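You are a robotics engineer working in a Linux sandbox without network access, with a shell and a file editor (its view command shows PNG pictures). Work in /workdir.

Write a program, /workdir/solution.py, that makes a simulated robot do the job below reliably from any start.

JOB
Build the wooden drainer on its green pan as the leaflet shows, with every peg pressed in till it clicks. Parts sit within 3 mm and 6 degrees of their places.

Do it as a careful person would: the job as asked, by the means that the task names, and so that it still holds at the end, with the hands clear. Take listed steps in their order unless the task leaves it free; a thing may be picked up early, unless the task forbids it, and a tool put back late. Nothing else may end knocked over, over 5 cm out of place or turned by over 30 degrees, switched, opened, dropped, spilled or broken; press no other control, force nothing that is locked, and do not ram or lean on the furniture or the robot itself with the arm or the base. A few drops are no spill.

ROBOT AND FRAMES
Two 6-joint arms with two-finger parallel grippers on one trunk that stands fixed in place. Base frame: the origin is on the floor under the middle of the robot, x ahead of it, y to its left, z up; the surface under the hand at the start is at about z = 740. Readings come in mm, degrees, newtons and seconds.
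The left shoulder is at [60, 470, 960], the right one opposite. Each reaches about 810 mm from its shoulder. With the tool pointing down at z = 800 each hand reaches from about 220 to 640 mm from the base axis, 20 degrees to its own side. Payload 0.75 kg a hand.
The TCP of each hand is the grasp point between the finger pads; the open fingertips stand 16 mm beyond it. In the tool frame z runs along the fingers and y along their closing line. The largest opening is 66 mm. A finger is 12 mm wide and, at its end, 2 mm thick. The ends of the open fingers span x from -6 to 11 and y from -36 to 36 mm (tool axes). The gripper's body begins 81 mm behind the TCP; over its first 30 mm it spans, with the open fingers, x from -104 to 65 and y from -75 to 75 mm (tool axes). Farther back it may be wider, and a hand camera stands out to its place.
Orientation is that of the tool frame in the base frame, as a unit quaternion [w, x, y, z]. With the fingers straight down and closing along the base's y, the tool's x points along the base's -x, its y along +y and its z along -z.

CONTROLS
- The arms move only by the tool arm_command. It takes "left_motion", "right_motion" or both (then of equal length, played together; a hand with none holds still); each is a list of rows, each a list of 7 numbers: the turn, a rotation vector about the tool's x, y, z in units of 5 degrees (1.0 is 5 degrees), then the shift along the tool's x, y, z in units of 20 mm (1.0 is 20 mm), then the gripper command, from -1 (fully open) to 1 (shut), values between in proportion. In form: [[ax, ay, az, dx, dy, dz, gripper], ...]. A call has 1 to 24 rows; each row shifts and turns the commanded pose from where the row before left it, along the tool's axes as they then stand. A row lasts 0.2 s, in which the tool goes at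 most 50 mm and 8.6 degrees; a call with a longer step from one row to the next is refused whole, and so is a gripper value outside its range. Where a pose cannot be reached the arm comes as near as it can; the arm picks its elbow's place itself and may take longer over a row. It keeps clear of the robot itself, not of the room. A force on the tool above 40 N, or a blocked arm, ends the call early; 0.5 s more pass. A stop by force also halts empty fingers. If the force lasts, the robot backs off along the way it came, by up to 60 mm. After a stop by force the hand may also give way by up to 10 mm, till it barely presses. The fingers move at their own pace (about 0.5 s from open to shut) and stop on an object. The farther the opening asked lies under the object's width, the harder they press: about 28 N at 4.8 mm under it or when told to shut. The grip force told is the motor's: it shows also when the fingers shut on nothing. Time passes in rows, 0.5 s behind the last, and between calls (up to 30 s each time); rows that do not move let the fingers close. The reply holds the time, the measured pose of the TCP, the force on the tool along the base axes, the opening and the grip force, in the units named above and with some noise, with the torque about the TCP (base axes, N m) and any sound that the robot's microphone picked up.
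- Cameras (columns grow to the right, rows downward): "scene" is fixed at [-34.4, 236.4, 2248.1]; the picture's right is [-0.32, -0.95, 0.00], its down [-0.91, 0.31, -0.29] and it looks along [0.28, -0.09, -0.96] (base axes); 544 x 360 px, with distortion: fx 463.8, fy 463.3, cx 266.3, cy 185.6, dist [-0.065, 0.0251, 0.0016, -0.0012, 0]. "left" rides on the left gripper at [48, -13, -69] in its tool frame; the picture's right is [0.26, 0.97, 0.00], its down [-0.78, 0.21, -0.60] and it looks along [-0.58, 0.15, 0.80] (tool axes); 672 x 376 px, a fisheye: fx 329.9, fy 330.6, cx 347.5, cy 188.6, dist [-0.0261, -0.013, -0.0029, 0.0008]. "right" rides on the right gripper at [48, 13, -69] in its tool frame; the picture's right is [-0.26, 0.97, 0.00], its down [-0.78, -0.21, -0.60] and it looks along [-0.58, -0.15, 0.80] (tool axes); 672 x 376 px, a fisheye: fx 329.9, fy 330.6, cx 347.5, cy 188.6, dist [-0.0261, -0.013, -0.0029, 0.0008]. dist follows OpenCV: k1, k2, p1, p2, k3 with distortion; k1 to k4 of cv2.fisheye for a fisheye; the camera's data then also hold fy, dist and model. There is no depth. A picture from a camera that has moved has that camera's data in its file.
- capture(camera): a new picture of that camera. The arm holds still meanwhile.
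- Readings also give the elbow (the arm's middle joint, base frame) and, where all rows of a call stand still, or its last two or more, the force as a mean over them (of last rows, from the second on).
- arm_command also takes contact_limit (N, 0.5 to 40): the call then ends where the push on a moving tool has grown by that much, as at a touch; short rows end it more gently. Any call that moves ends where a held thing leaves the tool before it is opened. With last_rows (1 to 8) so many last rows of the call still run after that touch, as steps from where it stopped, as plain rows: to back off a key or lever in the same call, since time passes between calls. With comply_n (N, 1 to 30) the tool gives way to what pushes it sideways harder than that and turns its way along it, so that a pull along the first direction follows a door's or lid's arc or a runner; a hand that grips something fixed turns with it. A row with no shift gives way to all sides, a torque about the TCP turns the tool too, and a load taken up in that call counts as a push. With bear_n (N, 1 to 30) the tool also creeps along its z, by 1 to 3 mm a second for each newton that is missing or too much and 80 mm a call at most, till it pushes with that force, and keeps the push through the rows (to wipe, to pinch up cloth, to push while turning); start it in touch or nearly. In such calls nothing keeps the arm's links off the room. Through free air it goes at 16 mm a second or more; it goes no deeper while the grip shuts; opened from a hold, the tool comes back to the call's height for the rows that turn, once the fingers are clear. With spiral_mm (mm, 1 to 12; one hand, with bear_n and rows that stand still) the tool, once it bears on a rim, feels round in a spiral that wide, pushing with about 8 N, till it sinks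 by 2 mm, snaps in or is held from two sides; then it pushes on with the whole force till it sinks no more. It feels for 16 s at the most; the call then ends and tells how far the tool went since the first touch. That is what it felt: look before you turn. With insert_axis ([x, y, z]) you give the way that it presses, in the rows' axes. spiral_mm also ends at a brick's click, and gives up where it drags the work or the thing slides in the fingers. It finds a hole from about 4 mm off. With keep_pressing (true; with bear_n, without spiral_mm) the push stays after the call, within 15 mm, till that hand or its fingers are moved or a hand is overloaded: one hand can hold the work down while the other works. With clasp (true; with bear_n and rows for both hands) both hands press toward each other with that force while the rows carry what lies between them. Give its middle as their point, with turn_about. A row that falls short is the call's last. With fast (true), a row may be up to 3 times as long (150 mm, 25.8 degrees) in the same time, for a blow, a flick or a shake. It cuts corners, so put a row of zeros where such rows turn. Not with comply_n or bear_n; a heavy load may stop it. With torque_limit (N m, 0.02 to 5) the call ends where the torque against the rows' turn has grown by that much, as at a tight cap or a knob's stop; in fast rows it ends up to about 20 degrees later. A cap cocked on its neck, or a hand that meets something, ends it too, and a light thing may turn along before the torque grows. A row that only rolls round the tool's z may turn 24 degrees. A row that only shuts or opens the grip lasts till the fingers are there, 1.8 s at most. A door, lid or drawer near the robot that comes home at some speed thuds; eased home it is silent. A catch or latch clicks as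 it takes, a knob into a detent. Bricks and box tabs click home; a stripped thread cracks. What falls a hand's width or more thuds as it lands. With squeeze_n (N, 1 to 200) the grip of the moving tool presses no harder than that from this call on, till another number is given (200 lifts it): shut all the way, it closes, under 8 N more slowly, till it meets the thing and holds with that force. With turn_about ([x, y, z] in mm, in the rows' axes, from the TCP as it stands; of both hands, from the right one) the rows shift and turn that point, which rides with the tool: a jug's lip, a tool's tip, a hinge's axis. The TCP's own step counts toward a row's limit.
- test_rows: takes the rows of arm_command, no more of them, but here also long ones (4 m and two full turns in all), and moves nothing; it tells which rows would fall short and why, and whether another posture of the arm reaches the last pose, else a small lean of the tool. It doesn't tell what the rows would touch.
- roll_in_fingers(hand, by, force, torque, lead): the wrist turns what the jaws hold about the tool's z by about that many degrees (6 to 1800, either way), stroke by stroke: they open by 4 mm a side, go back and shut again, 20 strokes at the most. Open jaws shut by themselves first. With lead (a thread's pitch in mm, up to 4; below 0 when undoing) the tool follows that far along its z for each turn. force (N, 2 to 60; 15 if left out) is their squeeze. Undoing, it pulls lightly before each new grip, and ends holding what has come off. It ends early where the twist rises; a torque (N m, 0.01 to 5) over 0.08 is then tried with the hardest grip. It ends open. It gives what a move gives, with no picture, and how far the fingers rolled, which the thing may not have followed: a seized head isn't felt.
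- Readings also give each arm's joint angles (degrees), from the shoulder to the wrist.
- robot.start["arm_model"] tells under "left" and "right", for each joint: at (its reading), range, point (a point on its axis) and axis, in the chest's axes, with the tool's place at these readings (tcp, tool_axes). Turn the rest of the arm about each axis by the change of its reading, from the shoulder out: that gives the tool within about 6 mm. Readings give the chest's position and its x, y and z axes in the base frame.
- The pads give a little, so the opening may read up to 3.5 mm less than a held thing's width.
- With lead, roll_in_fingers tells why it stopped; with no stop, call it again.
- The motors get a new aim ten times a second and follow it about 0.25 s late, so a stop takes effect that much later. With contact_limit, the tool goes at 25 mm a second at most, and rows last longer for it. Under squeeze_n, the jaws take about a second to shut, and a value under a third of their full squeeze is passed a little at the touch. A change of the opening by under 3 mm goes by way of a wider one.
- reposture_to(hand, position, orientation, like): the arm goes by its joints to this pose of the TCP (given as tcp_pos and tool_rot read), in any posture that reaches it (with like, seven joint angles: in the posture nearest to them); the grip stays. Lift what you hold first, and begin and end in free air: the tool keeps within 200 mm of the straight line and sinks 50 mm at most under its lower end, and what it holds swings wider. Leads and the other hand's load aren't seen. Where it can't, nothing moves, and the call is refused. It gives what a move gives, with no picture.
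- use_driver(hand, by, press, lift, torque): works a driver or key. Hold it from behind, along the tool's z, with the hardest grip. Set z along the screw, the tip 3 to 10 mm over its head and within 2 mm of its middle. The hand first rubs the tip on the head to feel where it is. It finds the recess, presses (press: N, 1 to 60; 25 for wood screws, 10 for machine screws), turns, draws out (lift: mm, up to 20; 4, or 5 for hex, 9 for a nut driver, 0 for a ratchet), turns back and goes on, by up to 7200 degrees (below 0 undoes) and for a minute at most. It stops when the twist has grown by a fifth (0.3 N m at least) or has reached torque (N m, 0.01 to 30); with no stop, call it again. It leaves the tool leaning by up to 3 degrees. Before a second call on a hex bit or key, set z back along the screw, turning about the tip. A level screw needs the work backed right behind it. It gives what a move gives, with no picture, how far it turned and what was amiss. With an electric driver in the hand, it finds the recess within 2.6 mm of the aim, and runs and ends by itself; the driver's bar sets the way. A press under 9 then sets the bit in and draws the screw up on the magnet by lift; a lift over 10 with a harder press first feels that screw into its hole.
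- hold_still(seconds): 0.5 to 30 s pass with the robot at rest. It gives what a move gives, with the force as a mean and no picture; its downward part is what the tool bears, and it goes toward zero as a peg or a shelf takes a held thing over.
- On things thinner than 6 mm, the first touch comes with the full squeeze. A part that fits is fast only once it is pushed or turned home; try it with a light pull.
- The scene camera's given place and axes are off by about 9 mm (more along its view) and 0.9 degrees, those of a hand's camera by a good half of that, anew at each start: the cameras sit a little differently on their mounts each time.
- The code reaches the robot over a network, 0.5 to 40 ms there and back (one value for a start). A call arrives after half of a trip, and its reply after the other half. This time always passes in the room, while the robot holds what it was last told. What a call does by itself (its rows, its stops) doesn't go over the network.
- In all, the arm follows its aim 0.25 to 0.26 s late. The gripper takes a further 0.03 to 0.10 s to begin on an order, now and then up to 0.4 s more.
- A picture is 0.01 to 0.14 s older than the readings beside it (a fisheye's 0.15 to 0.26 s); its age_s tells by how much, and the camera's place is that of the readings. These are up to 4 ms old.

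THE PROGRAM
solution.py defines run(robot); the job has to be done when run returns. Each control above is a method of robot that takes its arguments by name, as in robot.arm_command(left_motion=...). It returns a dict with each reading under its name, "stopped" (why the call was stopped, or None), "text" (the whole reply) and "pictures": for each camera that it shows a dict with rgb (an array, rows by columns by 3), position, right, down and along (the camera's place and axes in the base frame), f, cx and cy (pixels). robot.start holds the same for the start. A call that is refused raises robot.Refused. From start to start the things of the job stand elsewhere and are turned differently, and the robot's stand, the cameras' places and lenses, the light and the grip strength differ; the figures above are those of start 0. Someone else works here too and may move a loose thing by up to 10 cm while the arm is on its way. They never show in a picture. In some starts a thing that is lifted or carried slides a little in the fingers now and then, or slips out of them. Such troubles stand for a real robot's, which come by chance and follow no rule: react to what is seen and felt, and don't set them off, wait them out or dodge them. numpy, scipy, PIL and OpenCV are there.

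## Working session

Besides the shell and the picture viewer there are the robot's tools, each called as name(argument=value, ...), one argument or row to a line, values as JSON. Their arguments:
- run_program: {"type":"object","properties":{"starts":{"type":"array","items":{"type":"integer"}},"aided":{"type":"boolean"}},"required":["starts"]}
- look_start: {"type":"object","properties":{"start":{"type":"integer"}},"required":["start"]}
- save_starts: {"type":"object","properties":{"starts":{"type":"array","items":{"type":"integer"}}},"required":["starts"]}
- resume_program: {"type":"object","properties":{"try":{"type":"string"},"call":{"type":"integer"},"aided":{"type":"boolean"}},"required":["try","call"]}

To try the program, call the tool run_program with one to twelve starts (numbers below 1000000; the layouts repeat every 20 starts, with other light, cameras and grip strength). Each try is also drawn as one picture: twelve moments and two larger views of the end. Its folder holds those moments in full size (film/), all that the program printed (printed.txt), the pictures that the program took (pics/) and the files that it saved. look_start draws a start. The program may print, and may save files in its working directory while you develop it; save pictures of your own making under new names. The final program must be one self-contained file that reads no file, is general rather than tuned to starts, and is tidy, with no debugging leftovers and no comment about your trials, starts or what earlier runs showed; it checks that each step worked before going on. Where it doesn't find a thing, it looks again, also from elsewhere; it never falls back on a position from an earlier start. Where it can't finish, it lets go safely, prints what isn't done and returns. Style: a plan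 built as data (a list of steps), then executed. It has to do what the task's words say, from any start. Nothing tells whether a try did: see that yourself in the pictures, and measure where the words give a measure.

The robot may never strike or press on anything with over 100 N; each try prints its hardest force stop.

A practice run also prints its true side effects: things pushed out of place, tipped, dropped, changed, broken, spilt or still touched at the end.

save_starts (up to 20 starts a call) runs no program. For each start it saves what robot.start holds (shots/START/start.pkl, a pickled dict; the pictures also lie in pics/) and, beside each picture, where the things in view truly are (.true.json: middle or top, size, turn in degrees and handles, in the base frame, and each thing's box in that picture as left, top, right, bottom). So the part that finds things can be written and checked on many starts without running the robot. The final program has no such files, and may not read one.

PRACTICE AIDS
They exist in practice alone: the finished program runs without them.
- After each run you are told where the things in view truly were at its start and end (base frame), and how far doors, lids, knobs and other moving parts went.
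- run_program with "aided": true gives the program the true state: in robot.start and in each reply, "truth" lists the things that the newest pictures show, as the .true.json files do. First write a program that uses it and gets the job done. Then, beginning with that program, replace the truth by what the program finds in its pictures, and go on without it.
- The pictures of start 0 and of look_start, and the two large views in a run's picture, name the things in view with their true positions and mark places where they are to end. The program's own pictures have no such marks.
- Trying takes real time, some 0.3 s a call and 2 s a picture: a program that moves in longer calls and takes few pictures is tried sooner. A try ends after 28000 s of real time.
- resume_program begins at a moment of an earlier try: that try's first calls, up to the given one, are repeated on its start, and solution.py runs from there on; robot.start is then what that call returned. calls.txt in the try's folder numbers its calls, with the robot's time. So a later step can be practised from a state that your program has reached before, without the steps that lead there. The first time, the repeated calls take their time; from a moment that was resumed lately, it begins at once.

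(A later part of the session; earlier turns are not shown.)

```bash
cd /workdir && cat src/l_plan.py src/g_scene.py
```

```text
# ---------------------------------------------------------------- the job

Step = namedtuple("Step", "title action arguments", defaults=((),))
ATTEMPTS = 12
EASY_REACH = 590.0


class Builder(Worker):
    """Carries out the steps of the plan, and takes each up again after a trouble."""

    def __init__(self, robot):
        scene = Scene(robot)
        super().__init__(scene, Planner(scene))
        self.seats, self.pan_place = leaflet_seats(scene.pan), None

    def draw_pan(self):
        """Draws the pan nearer, as far as there is room, till its back rail's place is within easy reach."""
        self.find([self.scene.pan])
        if self.pan_place is None:
            self.pan_place = self.planner.near_wall()[:3, 3]
        pulls = np.arange(0, self.planner.room_to_draw() + 1, 5)
        back = max(apply(self.scene.pan.world(), [(RAILS_X, y, 0) for y in (-RAIL_PITCH, RAIL_PITCH)]), key=lambda point: point[0])
        places = back - np.outer(pulls, self.planner.near_wall()[:3, 0])
        reach = np.min([norm((places - shoulder)[:, :2]) for shoulder in SHOULDERS.values()], 0)
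        pull = pulls[reach > EASY_REACH].max(initial=0)
        if pull > 25:
            self.slide_pan(-pull)

    def restore_pan(self):
        self.find([self.scene.pan])
        for _ in range(3):
            way_back = apply(inverse(self.planner.near_wall()), self.pan_place)[0]
            if way_back < 25:
                return
            self.slide_pan(way_back - 5)
        raise Trouble("the pan is not back in its place")

    def choose(self, seat):
        """Of the loose parts that suit the seat, the one that is easiest to get there or lies in the pan's way."""
        loose = [thing for thing in self.scene.things if thing.shape is seat.shape and all(other.thing is not thing for other in self.seats)]
        if seat.shape.round or len(loose) == 1:
            return loose[0]

        def cost(thing):
            way = self.planner.best_way(thing, seat.pose(), ENTRY[thing.shape] + HOVER)
            return way.cost + norm((thing.world() - self.planner.near_wall())[:3, 3]) / 50 if way else np.inf

        return min(loose, key=cost)

    def fit(self, seat):
        seat.thing = seat.thing or self.choose(seat)
        for _ in range(8):
            if not seat.filled:
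                self.advance(seat)
        if not seat.filled:
            raise Trouble(f"the {seat.name} does not sit in its place")
        if seat.shape.round and not seat.clicked:
            print(f"The {seat.name} is pressed all the way in, but no click was heard.")

    def advance(self, seat):
        """Takes the next action that brings the seat's thing into it."""
        thing, holder = seat.thing, self.scene.holder(seat.thing)
        for each in (self.scene.pan, self.scene.stand, thing):
            self.find([each])
        if not holder and (seat.clicked or (seat.holds() and not thing.shape.round)):
            self.check(seat, [])
        elif not holder and seat.holds(ENTRY[thing.shape] - 4) and thing.shape in PRESSED and not thing.maybe_reversed:
            self.press(seat)
        else:
            self.carry(thing, holder, seat)

    def carry(self, thing, holder, seat):
        way = self.planner.best_way(thing, seat.pose(), ENTRY[thing.shape] + HOVER)
        if not way:
            if thing.parent is None and self.planner.setbacks % 3 == 1:
                self.scene.lose(thing)
            raise Trouble(f"no way is found to take the {thing.name} to its place")
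        if not holder:
            self.pick(thing, way.start)
        elif way.meetings:
            self.hand_over(holder, way.meetings[0])
        else:
            self.place(holder, seat, way.place)

    def review(self):
        """Looks over the finished drainer from several sides, till each part has been seen in its seat."""
        unseen, tried = self.seats, []
        for _ in range(5):
            view = self.look_at(self.scene.pan.world()[:3, 3] + 50 * EZ, 280, tried=tried)
            if view and self.scene.track([view], self.scene.pan, slack=6 * NUDGED):
                unseen = [seat for seat in unseen if not (self.scene.track([view], seat.thing, True) and seat.holds())]
            if not unseen:
                return
        raise Trouble("not seen in place: " + ", ".join(seat.name for seat in unseen))

    def clear_hands(self):
        for arm in self.scene.arms:
            if arm.load:
                self.set_down(arm)
        for arm in self.scene.arms:
            self.park(arm)

    def recover(self):
        """Notes what has slipped out, leaves a peg in its hole and draws the hands back.

        A load that keeps giving trouble is put down, to be taken up afresh.
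        """
        for arm in self.scene.arms:
            if arm.slipped():
                thing, arm.load = arm.load, None
                thing.put(None, thing.world(), ANYHOW)
                self.scene.lose(thing)
        for arm, seat in itertools.product(self.scene.arms, self.seats):
            if arm.load and arm.load is seat.thing and seat.shape.round and seat.holds(HOLE_DEPTH - 5):
                self.listen(seat)
                self.release(arm, seat.parent.thing)
        for arm in sorted(self.scene.arms, key=lambda arm: arm.load is not None):
            arm.rest(None if arm.load else min(OPEN, max(arm.opening, arm.width + 10 * (arm.opening < arm.width + 1))))
            path = self.planner.way_out(arm)
            if path is not None:
                arm.follow(path, 0.25, NO_FORCE)
            if arm.load and self.planner.setbacks == ATTEMPTS // 2:
                self.set_down(arm)

    def carry_out(self, step):
        """Tells whether the step got done."""
        for self.planner.setbacks in range(ATTEMPTS):
            try:
                if self.planner.setbacks:
                    self.recover()
                step.action(*step.arguments)
                return True
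            except (Trouble, self.scene.body.robot.Refused, np.linalg.LinAlgError) as trouble:
                print(f"{step.title}: {trouble}")
        return False


def leaflet_seats(pan):
    """The seats of all parts, in the leaflet's order."""
    base = Seat("pan", PAN)
    base.thing = pan
    bearers = [Seat(f"bearer {k}", BEARER, base, pose(rz(90), (x, 0, PAN_FLOOR + BEARER.half[2]))) for k, x in enumerate(BEARERS_X, 1)]
    middle = Seat("middle rail", PLATE_RAIL, base, at(RAILS_X, 0, RAILS_Z), bearers)
    glass = Seat("glass rail", GLASS_RAIL, base, at(RAILS_X, RAIL_PITCH, RAILS_Z), bearers + [middle])
    front = Seat("front rail", PLATE_RAIL, base, at(RAILS_X, -RAIL_PITCH, RAILS_Z), bearers + [middle])
    pegs = [Seat(f"peg {k} of the {rail.name}", shape, rail, at(x, 0, rail.shape.half[2] - HOLE_DEPTH + shape.half[2]))
            for rail, shape in ((glass, TALL_PEG), (middle, SHORT_PEG), (front, SHORT_PEG)) for k, x in enumerate(rail.shape.holes, 1)]
    pot = Seat("pot", POT, base, pose(rz(90), (POT_X, 0, PAN_FLOOR + POT.half[2])))
    return bearers + [middle, glass, front] + pegs + [pot, Seat("divider", DIVIDER, pot, pose(rz(90), (0, 0, DIVIDER_Z)))]


def make_plan(builder):
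    scene = builder.scene
    plan = [Step("find the peg stand", builder.locate, (scene.stand, [scene.right])),
            Step("find the pan", builder.find, ([scene.pan],)),
            Step("mark out the table", scene.furnish),
            Step("measure the pan", builder.locate, (scene.pan, scene.arms)),
            Step("find the pot", builder.find, ([scene.pot],)),
            Step("find the bearers and rails", builder.find, (scene.bars,))]
    for seat in builder.seats:
        if seat.shape in (BEARER, PLATE_RAIL, GLASS_RAIL):
            plan.append(Step(f"have the pan within reach for the {seat.name}", builder.draw_pan))
        plan.append(Step(f"fit the {seat.name}", builder.fit, (seat,)))
    return plan + [Step("have the pan in its place", builder.restore_pan), Step("check the drainer", builder.review)]


def run(robot):
    builder = Builder(robot)
    plan = make_plan(builder)
    while plan and builder.carry_out(plan[0]):
        plan.pop(0)
    closing = [Step("free the hands", builder.recover)] * bool(plan) + [Step("move the hands clear", builder.clear_hands)]
    plan += [step for step in closing if not builder.carry_out(step)]
    print("Not done: " + "; ".join(step.title for step in plan) if plan else "The drainer is built.")
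# ---------------------------------------------------------------- the scene

HAND_BOXES = [((-27, -76, -122), (27, 76, -78)), ((-27, -55, -78), (27, 55, -60)), ((27, -27, -98), (66, 27, -60)),
              ((-106, -24, -142), (-27, 24, -92)), ((-28, -32, -230), (28, 32, -122))]
FINGER_EDGE = [(-19.06, 4.95, -34), (-10, 2.42, -9), (-1.1, -0.12, 15), (8.9, 0.29, 16), (16.87, 20.54, -26.5)]
FLAT = np.array([0.05, 0.05, 8, 50, 50, 0.2])
ANYHOW = np.array([8.0, 8, 8, 50, 50, 8])
SNUG = np.array([0.5, 0.5, 0.5, 0.4, 0.4, 0.4])
SHOVED = np.array([2.0, 2.0, 3.0, 5.0, 5.0, 3.0])
TRUSTED, CERTAIN, CLEAR = 0.45, 0.6, 0.75


def box(frame, low, high):
    return frame @ at(*np.add(low, high) / 2), abs(np.subtract(high, low)) / 2


def arm_boxes(links):
    upper, fore, _, tool = links
    return [box(upper, (-30, -35, 0), (70, 35, 330)), box(fore, (-30, -45, -30), (330, 45, 30))] + [
        box(tool, *corners) for corners in HAND_BOXES]


def hand_and_arm(arm, joints=None):
    links = arm.frames(arm.joints if joints is None else joints)
    return arm_boxes(links) + finger_boxes(links[-1], arm.width if joints is None else OPEN)


def finger_shape(side):
    shape = Shape("finger", (0, 0, 0))
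    shape.path(np.array(FINGER_EDGE) * (1, side, 1), 1, -side, spacing=1.0)
    return shape


TABLE_BOX = box(at(0, 0, TABLE), (0, -1000, -100), (1200, 1000, 0))
TRUNK_BOXES = [box(pose(), (-300, -300, 0), (60, 300, 1600)), box(pose(), (0, -300, 0), (110, 300, 970))]
FINGERS = {side: finger_shape(side) for side in (-1, 1)}


class Thing(Frame):
    """A part of the kit. Its haunts are pairs of parent and pose into which it may drop."""

    def __init__(self, belief, shape):
        super().__init__(belief, None, pose(), np.zeros(6))
        self.shape, self.name, self.found = shape, shape.name, False
        self.haunts, self.maybe_reversed, self.seated, self.seen = [], False, False, None


class Scene:
    """What the robot knows of its arms and of the things, kept up to date from pictures."""

    def __init__(self, robot):
        self.body, self.belief, self.things = Body(robot), Belief(), []
        self.left, self.right = self.arms = [Arm(self.body, self.belief, side) for side in SHOULDERS]
        self.overhead = Frame(self.belief, None, camera_pose(robot.start["pictures"]["scene"]), (0.7, 0.7, 0.7, 7, 7, 14))
        self.room, self.table = [TABLE_BOX, *TRUNK_BOXES], np.array([(220, -600), (800, 400)])
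        self.pan, self.stand, self.pot = map(self.add, (PAN, STAND, POT))
        self.bars = [self.add(shape) for shape in (GLASS_RAIL, PLATE_RAIL, PLATE_RAIL, BEARER, BEARER)]
        for shape, local in ON_STAND:
            self.add(shape).put(self.stand, local, SNUG)
        for arm in self.arms:
            arm.sight = View(arm.eye, robot.start["pictures"][arm.side])
            self.calibrate(arm, arm.sight)
            self.cover_fingers(arm.sight, arm)

    def add(self, shape):
        self.things.append(Thing(self.belief, shape))
        return self.things[-1]

    def other(self, arm):
        return self.left if arm is self.right else self.right

    def holder(self, thing):
        return next((arm for arm in self.arms if arm.load is thing), None)

    def furnish(self):
        """From the stand and the pan follow the table's corners, the leaflet behind the pan and the wall on the left."""
        (x, y), middle = self.stand.local[:2, 3], self.pan.local[1, 3]
        self.table = np.array([(x - 135, y - 340), (x + 330, y + 1030)])
        self.room = [TABLE_BOX, *TRUNK_BOXES, box(pose(ry(30), (x + 230, middle, TABLE)), (0, -260, 0), (150, 260, 305)),
                     box(at(x, y + 1037, TABLE), (-800, 0, 0), (800, 300, 1000))]

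    def on_table(self, point):
        return clearance(np.array([(*point[:2], TABLE + 15)]), 0, self.room) > 5

    def lose(self, thing):
        for each in self.things:
            each.found &= not each.rides_on(thing)

    def capture(self, arm=None):
        name = arm.side if arm else "scene"
        return self.view_of(arm, self.body.call("capture", camera=name)["pictures"][name])

    def view_of(self, arm, data):
        """The picture as a view that knows what the robot's own parts hide."""
        view = View(arm.eye if arm else self.overhead, data)
        if arm:
            arm.read_pose(camera_pose(data) @ inverse(arm.mount))
            if not arm.load and arm.calibrations < 6:
                self.calibrate(arm, view)
            self.cover_fingers(view, arm)
        for each in self.arms:
            for frame, half in hand_and_arm(each) if each is not arm else ():
                placed = inverse(view.eye.world()) @ frame
                if arm:
                    view.blockers.append((block(half), placed))
                else:
                    view.cover(apply(placed, lattice(-half, half, 1000)), 2)
        return view

    @staticmethod
    def cover_fingers(view, arm):
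        for side, hull in itertools.product((-1, 1), FINGER_HULLS):
            view.cover(apply(inverse(arm.eye.local), (hull + EY * arm.width / 2) * (1, side, 1)), 4)

    def calibrate(self, arm, view):
        """Places the hand's camera by the outline of the fingers."""
        fingers = [(shape, at(0, side * arm.width / 2, 0)) for side, shape in FINGERS.items()]
        placed, _, cov = self.belief.relative(view.eye, arm.tool)
        fit = Matcher(view, fingers).fit(placed, cov + np.diag(SNUG ** 2))
        if fit and fit.score > 0.5:
            self.fuse(view, arm.tool, fit)
            arm.calibrations += 1

    def fuse(self, view, frame, fit):
        distrust = 1 + (max(0, CERTAIN + 0.05 - fit.score) / 0.07) ** 2
        self.belief.fuse(view.eye, frame, fit.placed, fit.info, fit.pull, distrust * fit.floor)

    def matcher(self, view, thing, alone=False):
        """Matches the thing, and unless alone all that rides on it; the other things may hide it.

        A held one hides a little more, lest its outline be taken for the edge of its seat.
        """
        group = [each for each in self.things if each is thing or (not alone and each.rides_on(thing))]
        to_thing, to_camera = inverse(thing.world()), inverse(view.eye.world())
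        others = [(block(each.shape.half + 1.2) if self.holder(each) and not each.shape.round else each.shape, to_camera @ each.world())
                  for each in self.things if each.found and each not in group]
        return Matcher(view, [(each.shape, to_thing @ each.world()) for each in group], others + view.blockers)

    def measure(self, views, thing, alone):
        """Fits the thing where it is expected in each view, and takes in the good fits; gives the scores that count."""
        scores = []
        for view in views:
            placed, _, cov = self.belief.relative(view.eye, thing)
            fit = self.matcher(view, thing, alone).fit(placed, 1.5 * cov + np.diag((SNUG / 2) ** 2))
            if fit and fit.seen > 12 and (fit.score > TRUSTED or fit.share > 0.3):
                scores.append((fit.score, np.sqrt(min(fit.seen, 100))))
                if fit.score > TRUSTED:
                    self.fuse(view, thing, fit)
        return np.reshape(scores, (-1, 2)).T

    def track(self, views, thing, alone=False, slack=None):
        """Follows the thing in the views. True if it is there, False if not, None if that cannot be seen.

        With slack, it may have moved by about that step or be mistaken by one of its repeats.
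        That is believed only where the views, taken together, then fit clearly better.
        """
        before = self.belief.state()
        scores, weights = self.measure(views, thing, alone)
        if not len(scores):
            return None
        merit, best = np.average(scores, 0, weights), scores.max()
        if slack is not None and merit < (CLEAR if thing.shape in ENTRY else CERTAIN):
            to_beat, enough, kept = max(merit + 0.09, (merit + CLEAR) / 2), 0.84 * weights.sum(), self.belief.state()
            for repeat, first in itertools.product((0, *thing.shape.repeats[:2 * int(merit < CERTAIN + 0.05)]), range(len(views))):
                self.belief.restore(before)
                thing.relabel(at(repeat, 0, 0))
                thing.doubt(slack)
                scores, weights = self.measure(views[first:] + views[:first], thing, alone)
                if weights.sum() > enough and np.average(scores, 0, weights) > to_beat + 0.03 * bool(repeat):
                    to_beat, best, kept = np.average(scores, 0, weights), scores.max(), self.belief.state()
            self.belief.restore(kept)
        return bool(best > TRUSTED)

    def sightings(self, view, things, low, high):
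        """Pairs of thing and fit for what of their kinds lies between low and high, the clearest first."""
        camera, seen = view.eye.world(), []
        taken = [(thing.shape, inverse(camera) @ thing.world()) for thing in self.things if thing.found]

        def vacant(shape, placed):
            return self.on_table(camera[:3] @ placed[:, 3]) and not any(overlap(shape, placed, *body) for body in taken)

        for thing in {thing.shape: thing for thing in things}.values():
            matcher, shape = self.matcher(view, thing), thing.shape
            for rest, yaws, odds in rests(shape):
                cov = spread((2.5, 2.5, 1.5, 3, 3, 6), pose(rest[:3, :3].T))
                guesses = inverse(camera) @ np.array(proposals(view, matcher.bodies, rest, yaws, low, high))
                for guess in itertools.islice((guess for guess in guesses if vacant(shape, guess)), 4 if view.fisheye else 10):
                    fit = matcher.fit(guess, cov)
                    if fit and fit.score > TRUSTED and fit.share > 0.3 and abs(camera[2] @ fit.placed[:, 3] - rest[2, 3]) < 22:
                        seen.append((thing, fit._replace(score=fit.score * odds * matcher.tint_match(fit.placed))))
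        for thing, fit in sorted(seen, key=lambda pair: (TRUSTED - pair[1].score) * pair[1].seen):
            if fit.score > TRUSTED and vacant(thing.shape, fit.placed):
                taken.append((thing.shape, fit.placed))
                yield thing, fit

    def in_haunt(self, view, thing):
        matcher = self.matcher(view, thing)
        for parent, local in thing.haunts:
            fit = matcher.fit(inverse(view.eye.world()) @ parent.world() @ local, np.diag(SHOVED ** 2))
            if fit and fit.score > CERTAIN + 0.1 and fit.share > 0.5:
                thing.put(parent, local, SHOVED)
                self.fuse(view, thing, fit)
                return True
        return False

    def detect(self, view, things, low, high):
        """Looks between low and high for those of the things that are not found."""
        for thing in things:
            thing.found = thing.found or self.in_haunt(view, thing)
        wanted = [thing for thing in things if not thing.found]
        for kind, fit in list(self.sightings(view, wanted, low, high)):
            thing = next((each for each in wanted if each.shape is kind.shape and not each.found), None)
            if thing and fit.score > CERTAIN and fit.share > (0.5 if thing is self.pan else 0.7):
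                where = view.eye.world() @ fit.placed
                if thing.shape in (PAN, STAND):
                    height = rests(thing.shape)[0][0][2, 3]
                    thing.put(None, pose(rz(heading(where[:3, 0])), (*where[:2, 3], height)), FLAT)
                else:
                    thing.put(None, where, ANYHOW)
                    thing.maybe_reversed = thing.shape.round
                for each in self.things:
                    each.found |= each.rides_on(thing)
                self.fuse(view, thing, fit)


def rests(shape):
    """The ways in which a thing may lie on the table, each with the turns to try and its odds."""
    if shape is PAN:
        return [(at(0, 0, TABLE + PAN.half[2]), np.arange(0, 360, 2), 1.0)]
    if shape is STAND:
        return [(at(0, 0, TABLE + MAT), np.arange(-14, 15, 2), 1.0)]
    if shape.round:
        ways = [(ry(90), 180, 1.0)]
    elif shape is DIVIDER:
        ways = [(rx(90), 360, 1.0)]
    elif shape is POT:
        ways = [(rx(0), 180, 1.15)]
    else:
        ways = [(rx(0), 180, 1.0), (rx(90), 360, 0.94), (rx(180), 180, 0.86)]
    return [(pose(way, (0, 0, TABLE + MAT / 2 + abs(way[2]) @ shape.half)), np.arange(0, period, 250 / shape.half.max()), odds)
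            for way, period, odds in ways]


def box_distance(half, points):
    outside = abs(points) - half
    return norm(np.maximum(outside, 0)) + np.minimum(outside.max(-1), 0)


def overlap(shape, where, other_shape, other_where):
    """Whether two bodies, given in a camera's frame, claim much the same room."""
    for (a, a_pose), (b, b_pose) in itertools.permutations([(shape, where), (other_shape, other_where)]):
        points = apply(a_pose, lattice(5 - np.maximum(a.half, 5), np.maximum(a.half, 5) - 5, 12))
        inside = [box_distance(b.half, apply(inverse(b_pose), points * scale)) < 1 for scale in (0.93, 0.965, 1, 1.035, 1.07)]
        if np.any(inside, 0).mean() > 0.2:
            return True
    return False
```

```bash
cd /workdir && cat src/e_arm.py src/h_grasps.py
```

```text
# ---------------------------------------------------------------- arms

OPEN, SHUT = 66.0, 0.0
PINCH, FINGERTIP = np.array([(4.0, 0.0, 10.0), (4.0, 0.0, 16.0)])
PLAY = np.array([0.15, 0.15, 0.15, 0.5, 0.5, 0.5])
FRICTION = np.array([0.14, 1.1, 0.42, 0.15, 0.2, 0.25])
JITTER = np.array([0.05, 0.1, 0.1, 0.15, 0.15, 0.1])
NO_FORCE = np.zeros(3)
STIFFNESS = np.array([43.0, 265.0, 227.0, 78.0, 37.0, 10.4]) * 1000


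class Body:
    """The robot's controls, with the newest readings and whether a click was heard."""

    def __init__(self, robot):
        self.robot, self.readings, self.heard_click = robot, dict(robot.start), False

    def call(self, control, **arguments):
        reply = getattr(self.robot, control)(**arguments)
        self.readings.update(reply)
        self.heard_click |= any(sound in reply["text"] for sound in ("snap", "click"))
        return reply


class Lag:
    """Learns how far each joint rests from its command: an offset, and a band of friction around it."""

    def __init__(self, commanded):
        self.offset, self.band = np.zeros(6), FRICTION.copy()
        self.cov = np.diag(np.r_[np.zeros(6), 0.1 + 0.3 * FRICTION, 0.3 * FRICTION] ** 2)
        self.lose_command(commanded, (0.8, 0.8, 0.3, 4, 4, 7))

    def lose_command(self, commanded, sigma):
        self.cov[:6] = self.cov[:, :6] = 0
        self.cov[:6, :6] = spread(sigma, commanded)

    @staticmethod
    def load(joints):
        return np.r_[1, 0.2 + norm(chain(joints)[2][:2, 3]) / 550, 1, 1, 1, 1]

    def lead(self, joints, sense):
        return (sense * self.band - self.offset) * self.load(joints)

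    def learn(self, joints, aim, sense, run):
        """Takes in where a free move ended; returns the correction of the commanded pose."""
        moved, load = run > 0.1, np.diag(self.load(joints))
        surprise = (joints - aim + self.lead(joints, sense))[moved]
        if abs(surprise).max(initial=0) > 3:
            self.lose_command(chain(aim)[-1], (5, 5, 5, 30, 30, 30))
        drift = np.r_[np.zeros(6), 0.3 + FRICTION, 0.5 * FRICTION]
        self.cov += np.diag(drift ** 2) * (0.05 ** 2 + 0.04 ** 2 * min(norm(run), 50))
        by_command = np.linalg.pinv(joint_slopes(aim)) @ adjoint(inverse(chain(aim)[-1]))
        slope = np.c_[by_command, load, -sense * load][moved]
        gain = self.cov @ slope.T @ np.linalg.inv(slope @ self.cov @ slope.T + np.diag(JITTER[moved] ** 2))
        step = gain @ surprise
        self.cov -= gain @ slope @ self.cov
        self.offset += step[6:12]
        self.band = np.clip(self.band + step[12:], 0.3 * FRICTION, 2 * FRICTION)
        return stepped(step[:6])


class Arm:
    """One arm: turns joint paths into rows and leads each joint by what its friction holds back."""

    def __init__(self, body, belief, side):
        self.body, self.side = body, side
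        self.base = Frame(belief, None, pose(position=SHOULDERS[side]), (0.5, 0.5, 0.5, 8, 8, 8))
        self.links = Linkage(belief, self.base, (0.8, 0.8, 1.0, 2.5, 3.0, 3.0))
        self.tool = Frame(belief, self.links, pose(), PLAY)
        self.read(body.readings)
        self.commanded, self.aim, self.force = chain(self.joints)[-1], self.joints, NO_FORCE
        self.mount = inverse(shifted(self.commanded, SHOULDERS[side])) @ camera_pose(body.robot.start["pictures"][side])
        self.eye = Frame(belief, self.tool, self.mount, (0.4, 0.4, 0.4, 4, 4, 8))
        self.lag = Lag(self.commanded)
        self.opening, self.load, self.grasp, self.gripped = OPEN, None, None, 0.0
        self.sight, self.calibrations = None, 0

    @property
    def joints(self):
        return self.links.joints

    @property
    def width(self):
        return self.body.readings[self.side + "_gripper_width"]

    def slipped(self):
        return self.load is not None and self.width < min(0.6 * self.gripped, self.gripped - 0.8)

    def check_load(self):
        if self.slipped():
            raise Trouble(f"the {self.load.name} has slipped out of the {self.side} hand")

    def read(self, reply):
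        w, x, y, z = reply[self.side + "_tool_rot"]
        self.read_pose(pose(Rotation.from_quat([x, y, z, w]).as_matrix(), reply[self.side + "_tcp_pos"]))

    def read_pose(self, tool):
        joints = joints_for(shifted(tool, -np.array(SHOULDERS[self.side])))
        keep = np.exp(-0.02 - norm(joints - self.joints) / 30)
        self.links.joints = joints
        self.links.correct(0.0)
        self.links.doubt(np.full(6, 0.03 * np.sqrt(1 - keep)))
        self.tool.local = stepped(keep * step_of(self.tool.local))
        self.tool.doubt(PLAY * np.sqrt(1 - keep ** 2), keep)

    def solve(self, tool):
        """The joint readings at which the tool truly has this pose."""
        return joints_for(inverse(self.base.local) @ tool @ inverse(self.tool.local)) - self.links.offsets

    def frames(self, joints):
        upper, fore, wrist, tool = (self.base.local @ link for link in chain(joints + self.links.offsets))
        return upper, fore, wrist, tool @ self.tool.local

    def line_to(self, target):
        start = self.tool.world()
        step = step_of(inverse(start) @ target)
        return self.solve(start @ stepped(np.linspace(0, 1, 2 + int(norm(step) / 8))[:, None] * step))

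    def follow(self, path, pace=1.0, force=None):
        """Runs along a joint path. With a force (N, base axes) the tool is in touch and ends pushing so.

        Without one, a stop is a trouble, and the arm first goes a little way back.
        """
        free = force is None
        if free and joint_room(path[-1]) < min(-6, joint_room(self.joints) - 1):
            raise Trouble(f"the {self.side} arm does not reach that far")
        rows, expected, sense, run = [], self.joints, np.zeros(6), np.zeros(6)
        waypoints = paced(path, pace)
        forces = np.linspace(*((NO_FORCE, NO_FORCE) if free else (self.force, force)), len(waypoints) + 1)[1:]
        for joints, self.force in zip(waypoints, forces):
            change = np.where(abs(joints - expected) > 0.03, joints - expected, 0.0)
            run = np.where(change * sense < 0, 0, run) + abs(change)
            sense = np.where(change, np.sign(change), sense)
            expected = expected + change
            self.aim = np.where(sense, expected + self.lag.lead(expected, sense), self.aim)
            rows += self.rows_to(self.aim + self.sag(joints))
        stop = self.send(rows + self.rows_to(self.aim + self.sag(path[-1])))
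        if stop and free:
            reached = norm(path - self.joints).argmin()
            self.follow(np.vstack([self.joints, path[reached::-1][:5]]), 0.3, NO_FORCE)
            raise Trouble(f"the {self.side} arm was {stop}")
        if free:
            self.commanded = self.lag.learn(self.joints, self.aim, sense, run) @ self.commanded
            self.aim = joints_for(self.commanded)

    def shift(self, offset, pace=0.3):
        self.follow(self.line_to(shifted(self.tool.world(), offset)), pace)

    def sag(self, joints):
        """How far the joints give way under the force with which the tool is to push."""
        torques = (self.force @ chain(joints)[-1][:3, :3]) @ joint_slopes(joints)[3:] / RAD
        return np.degrees(torques / STIFFNESS)

    def rest(self, opening=None):
        """Stops pushing on anything, and then sets the fingers."""
        self.aim, self.force = self.joints + self.lag.lead(self.joints, 0), NO_FORCE
        rows = self.rows_to(self.aim) + self.rows_to(self.aim)
        if opening is not None:
            self.opening = opening
            rows += self.rows_to(self.aim)
        self.send(rows)

    def grip(self, opening):
        self.opening = opening
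        self.send(self.rows_to(self.aim) + self.rows_to(self.aim))

    def rows_to(self, joints):
        step = step_of(inverse(self.commanded) @ chain(joints)[-1])
        count = 1 + int(max(norm(step[:3]) / 8.4, norm(step[3:]) / 49))
        poses = self.commanded @ stepped(np.linspace(0, 1, count + 1)[:, None] * step)
        self.commanded = poses[-1]
        rows = step_of(inverse(poses[:-1]) @ poses[1:]) / (5, 5, 5, 20, 20, 20)
        return [row + [1 - 2 * self.opening / OPEN] for row in rows.round(7).tolist()]

    def send(self, rows):
        """Plays the rows; gives the reason if they ended early."""
        stop = None
        while rows and not stop:
            reply, rows = self.body.call("arm_command", **{self.side + "_motion": rows[:24]}), rows[24:]
            self.read(reply)
            stop = reply["stopped"] or ("out of reach" if "out of reach" in reply["text"] else None)
        if stop:
            self.commanded, self.aim, self.force = chain(self.joints)[-1], self.joints, NO_FORCE
            self.lag.lose_command(self.commanded, (0.5, 0.5, 0.5, 4, 4, 4))
        self.check_load()
        return stop


def paced(path, pace):
    """Waypoints along a joint path, one for each row; slower at its ends and where the arm is stretched."""
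    path = np.asarray(path)
    tools = chain(path)[-1]
    steps = step_of(inverse(tools[:-1]) @ tools[1:])
    effort = np.max([norm(steps[:, :3]) / 7, norm(steps[:, 3:]) / 40, abs(np.diff(path, axis=0)).max(1) / 10], 0)
    slowness = np.maximum(1 / pace, np.interp(path[1:, 2], (35, 60), (3.5, 1)))
    along = np.r_[0, np.cumsum(effort * slowness + 1e-9)]
    count = int(along[-1] + min(4, 2 * np.sqrt(along[-1]))) + 1
    speed = np.minimum(np.minimum(np.arange(count), np.arange(count)[::-1]) + 1, 4)
    marks = np.cumsum(speed) / speed.sum() * along[-1]
    return np.array([np.interp(marks, along, column) for column in path.T]).T


def joint_line(*corners):
    legs = [np.linspace(a, b, 2 + int((abs(b - a) / (1.5, 1.5, 2, 4, 4, 6)).max())) for a, b in zip(corners, corners[1:])]
    return np.vstack(legs)
# ---------------------------------------------------------------- grasps
# A hold is the thing's pose in the tool's frame. With drop, the fingers cannot
# follow the thing all the way home and let it slide the last millimetres.

Grasp = namedtuple("Grasp", "hold width cost drop")
PRESSED, PRESS_GAP = (SHORT_PEG, TALL_PEG, DIVIDER), 3.0


def symmetries(shape):
    return pose(rz(np.arange(0, 360, 15 if shape.round else 180)))


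def pinches(point, inward, closing, width, tilts, cost=0.0, drop=0.0):
    """Grasps at a point of the thing, with the tool leaning about its closing line by each of the tilts."""
    upright = np.column_stack([np.cross(closing, inward), closing, inward])
    return [Grasp(inverse(pose(upright @ ry(tilt), point) @ at(*-PINCH)), width, cost, drop) for tilt in tilts]


def grasps(shape):
    """The ways to hold a thing, leaving out those that its symmetries give."""
    x, y, z = shape.half
    tilts, found = (0, -8, 8, -16, 16, -24, 24, -32, 32, -40, 40, -50, 50, -62, 62, -75, 75), []
    if shape.round:
        for tilt in range(-45, 46, 5):
            end_on_to_camera = min(5, (max(0, tilt - 3) / 9) ** 2)
            found += pinches((0, 0, z - 14), -EZ, EY, 2 * y, (tilt,), end_on_to_camera)
        for height in (z - 14, 0, 14 - z):
            found += pinches((0, 0, height), -EZ, EY, 2 * y, (-115, -90, -65, 65, 90, 115), 1.0)
    elif shape is POT:
        for offset in (0, -25, 25, -42, 42):
            found += pinches((offset, 0, z - 14), -EZ, EY, 2 * y, tilts, abs(offset) / 30)
        for side in (-1, 1):
            found += pinches((side * (x - POT_WALL / 2), 0, z - 14), -EZ, EX, POT_WALL, tilts[:9], 2.5)
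    elif shape is DIVIDER:
        for offset in (0, -12, 12):
            found += pinches((offset, 0, z - 12), -EZ, EY, 2 * y, tilts, abs(offset) / 20, 5.0)
            found += pinches((1.3 * offset, 0, z - 26), -EZ, EY, 2 * y, tilts, 1.5, 19.0)
        found += pinches((0, 0, z - 19), -EZ, EX, 2 * x, tilts, 2.0, 12.0)
    else:
        offsets = (-31, 31, -80, 80) if shape is BEARER else (-18, 18, -50, 50, -72, 72)
        for offset, side in itertools.product(offsets, (-1, 1)):
            cost = (offset / 45) ** 2
            found += pinches((offset, 0, side * (16 - z)), -side * EZ, EY, 2 * y, tilts, cost)
            found += pinches((offset, 15.5 - y, 0), -EY, side * EZ, 2 * z, tilts, cost)
    return found


def relay_grasps(shape):
    """Grasps from below and from the side, which leave the top free for the other hand."""
    x, y, z = shape.half
    found = []
    for closing in (EY, -EY):
        found += pinches((x / 2 if x > 40 else 0, 0, 12 - z), EZ, closing, 2 * y, (0,))
        found += pinches((max(0, x - 14), 0, -2), -EX, closing, 2 * y, (0,))
    return found


def presses(shape):
    """The ways to hold the nearly shut fingertips just over the top of a thing."""
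    return pinches((0, 0, shape.half[2] + PRESS_GAP + (FINGERTIP - PINCH)[2]), -EZ, EX, 4.0, range(-35, 36, 5))


# ---------------------------------------------------------------- clearance

def finger_points():
    points = []
    for z in np.r_[16, 12, np.arange(6, -61, -8)]:
        far, near, outer = -2 - 0.37 * (16 - z), 9 + 0.22 * (16 - z), 2 + 0.44 * (16 - z)
        points.append(lattice((far, 0, z), (near, outer, z), 10))
    return np.vstack(points)


FINGER_POINTS = finger_points()
BODY_POINTS = np.vstack([lattice(low, high, 22) for low, high in HAND_BOXES])
FOREARM_POINTS = np.outer(np.linspace(0, FOREARM, 9), EX)


def hand_points(opening):
    """Points of the hand in the tool's frame, and the room that each needs."""
    finger = FINGER_POINTS + EY * opening / 2
    points = np.vstack([finger, finger * (1, -1, 1), BODY_POINTS])
    return points, np.r_[np.ones(2 * len(finger)), np.full(len(BODY_POINTS), 8.0)]


def finger_boxes(tool, opening):
    return [box(tool, (-2 - 0.37 * back, side * opening / 2, 16 - back), (9 + 0.22 * back, side * (opening / 2 + 2 + 0.44 * back), front))
            for back, front in ((12, 16), (30, 4), (52, -14), (76, -36)) for side in (-1, 1)]


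def clearance(points, radii, boxes, enough=30.0):
    """For each set of points, the least room to spare from the boxes."""
    least = np.full(points.shape[:-1], enough)
    lowest = points[..., 2] - radii - enough
    for frame, half in boxes:
        near = lowest < frame[2, 3] + abs(frame[2, :3]) @ half
        if near.any():
            room = box_distance(half, apply(inverse(frame), points[near])) - np.broadcast_to(radii, near.shape)[near]
            least[near] = np.minimum(least[near], room)
    return least.min(-1)
```

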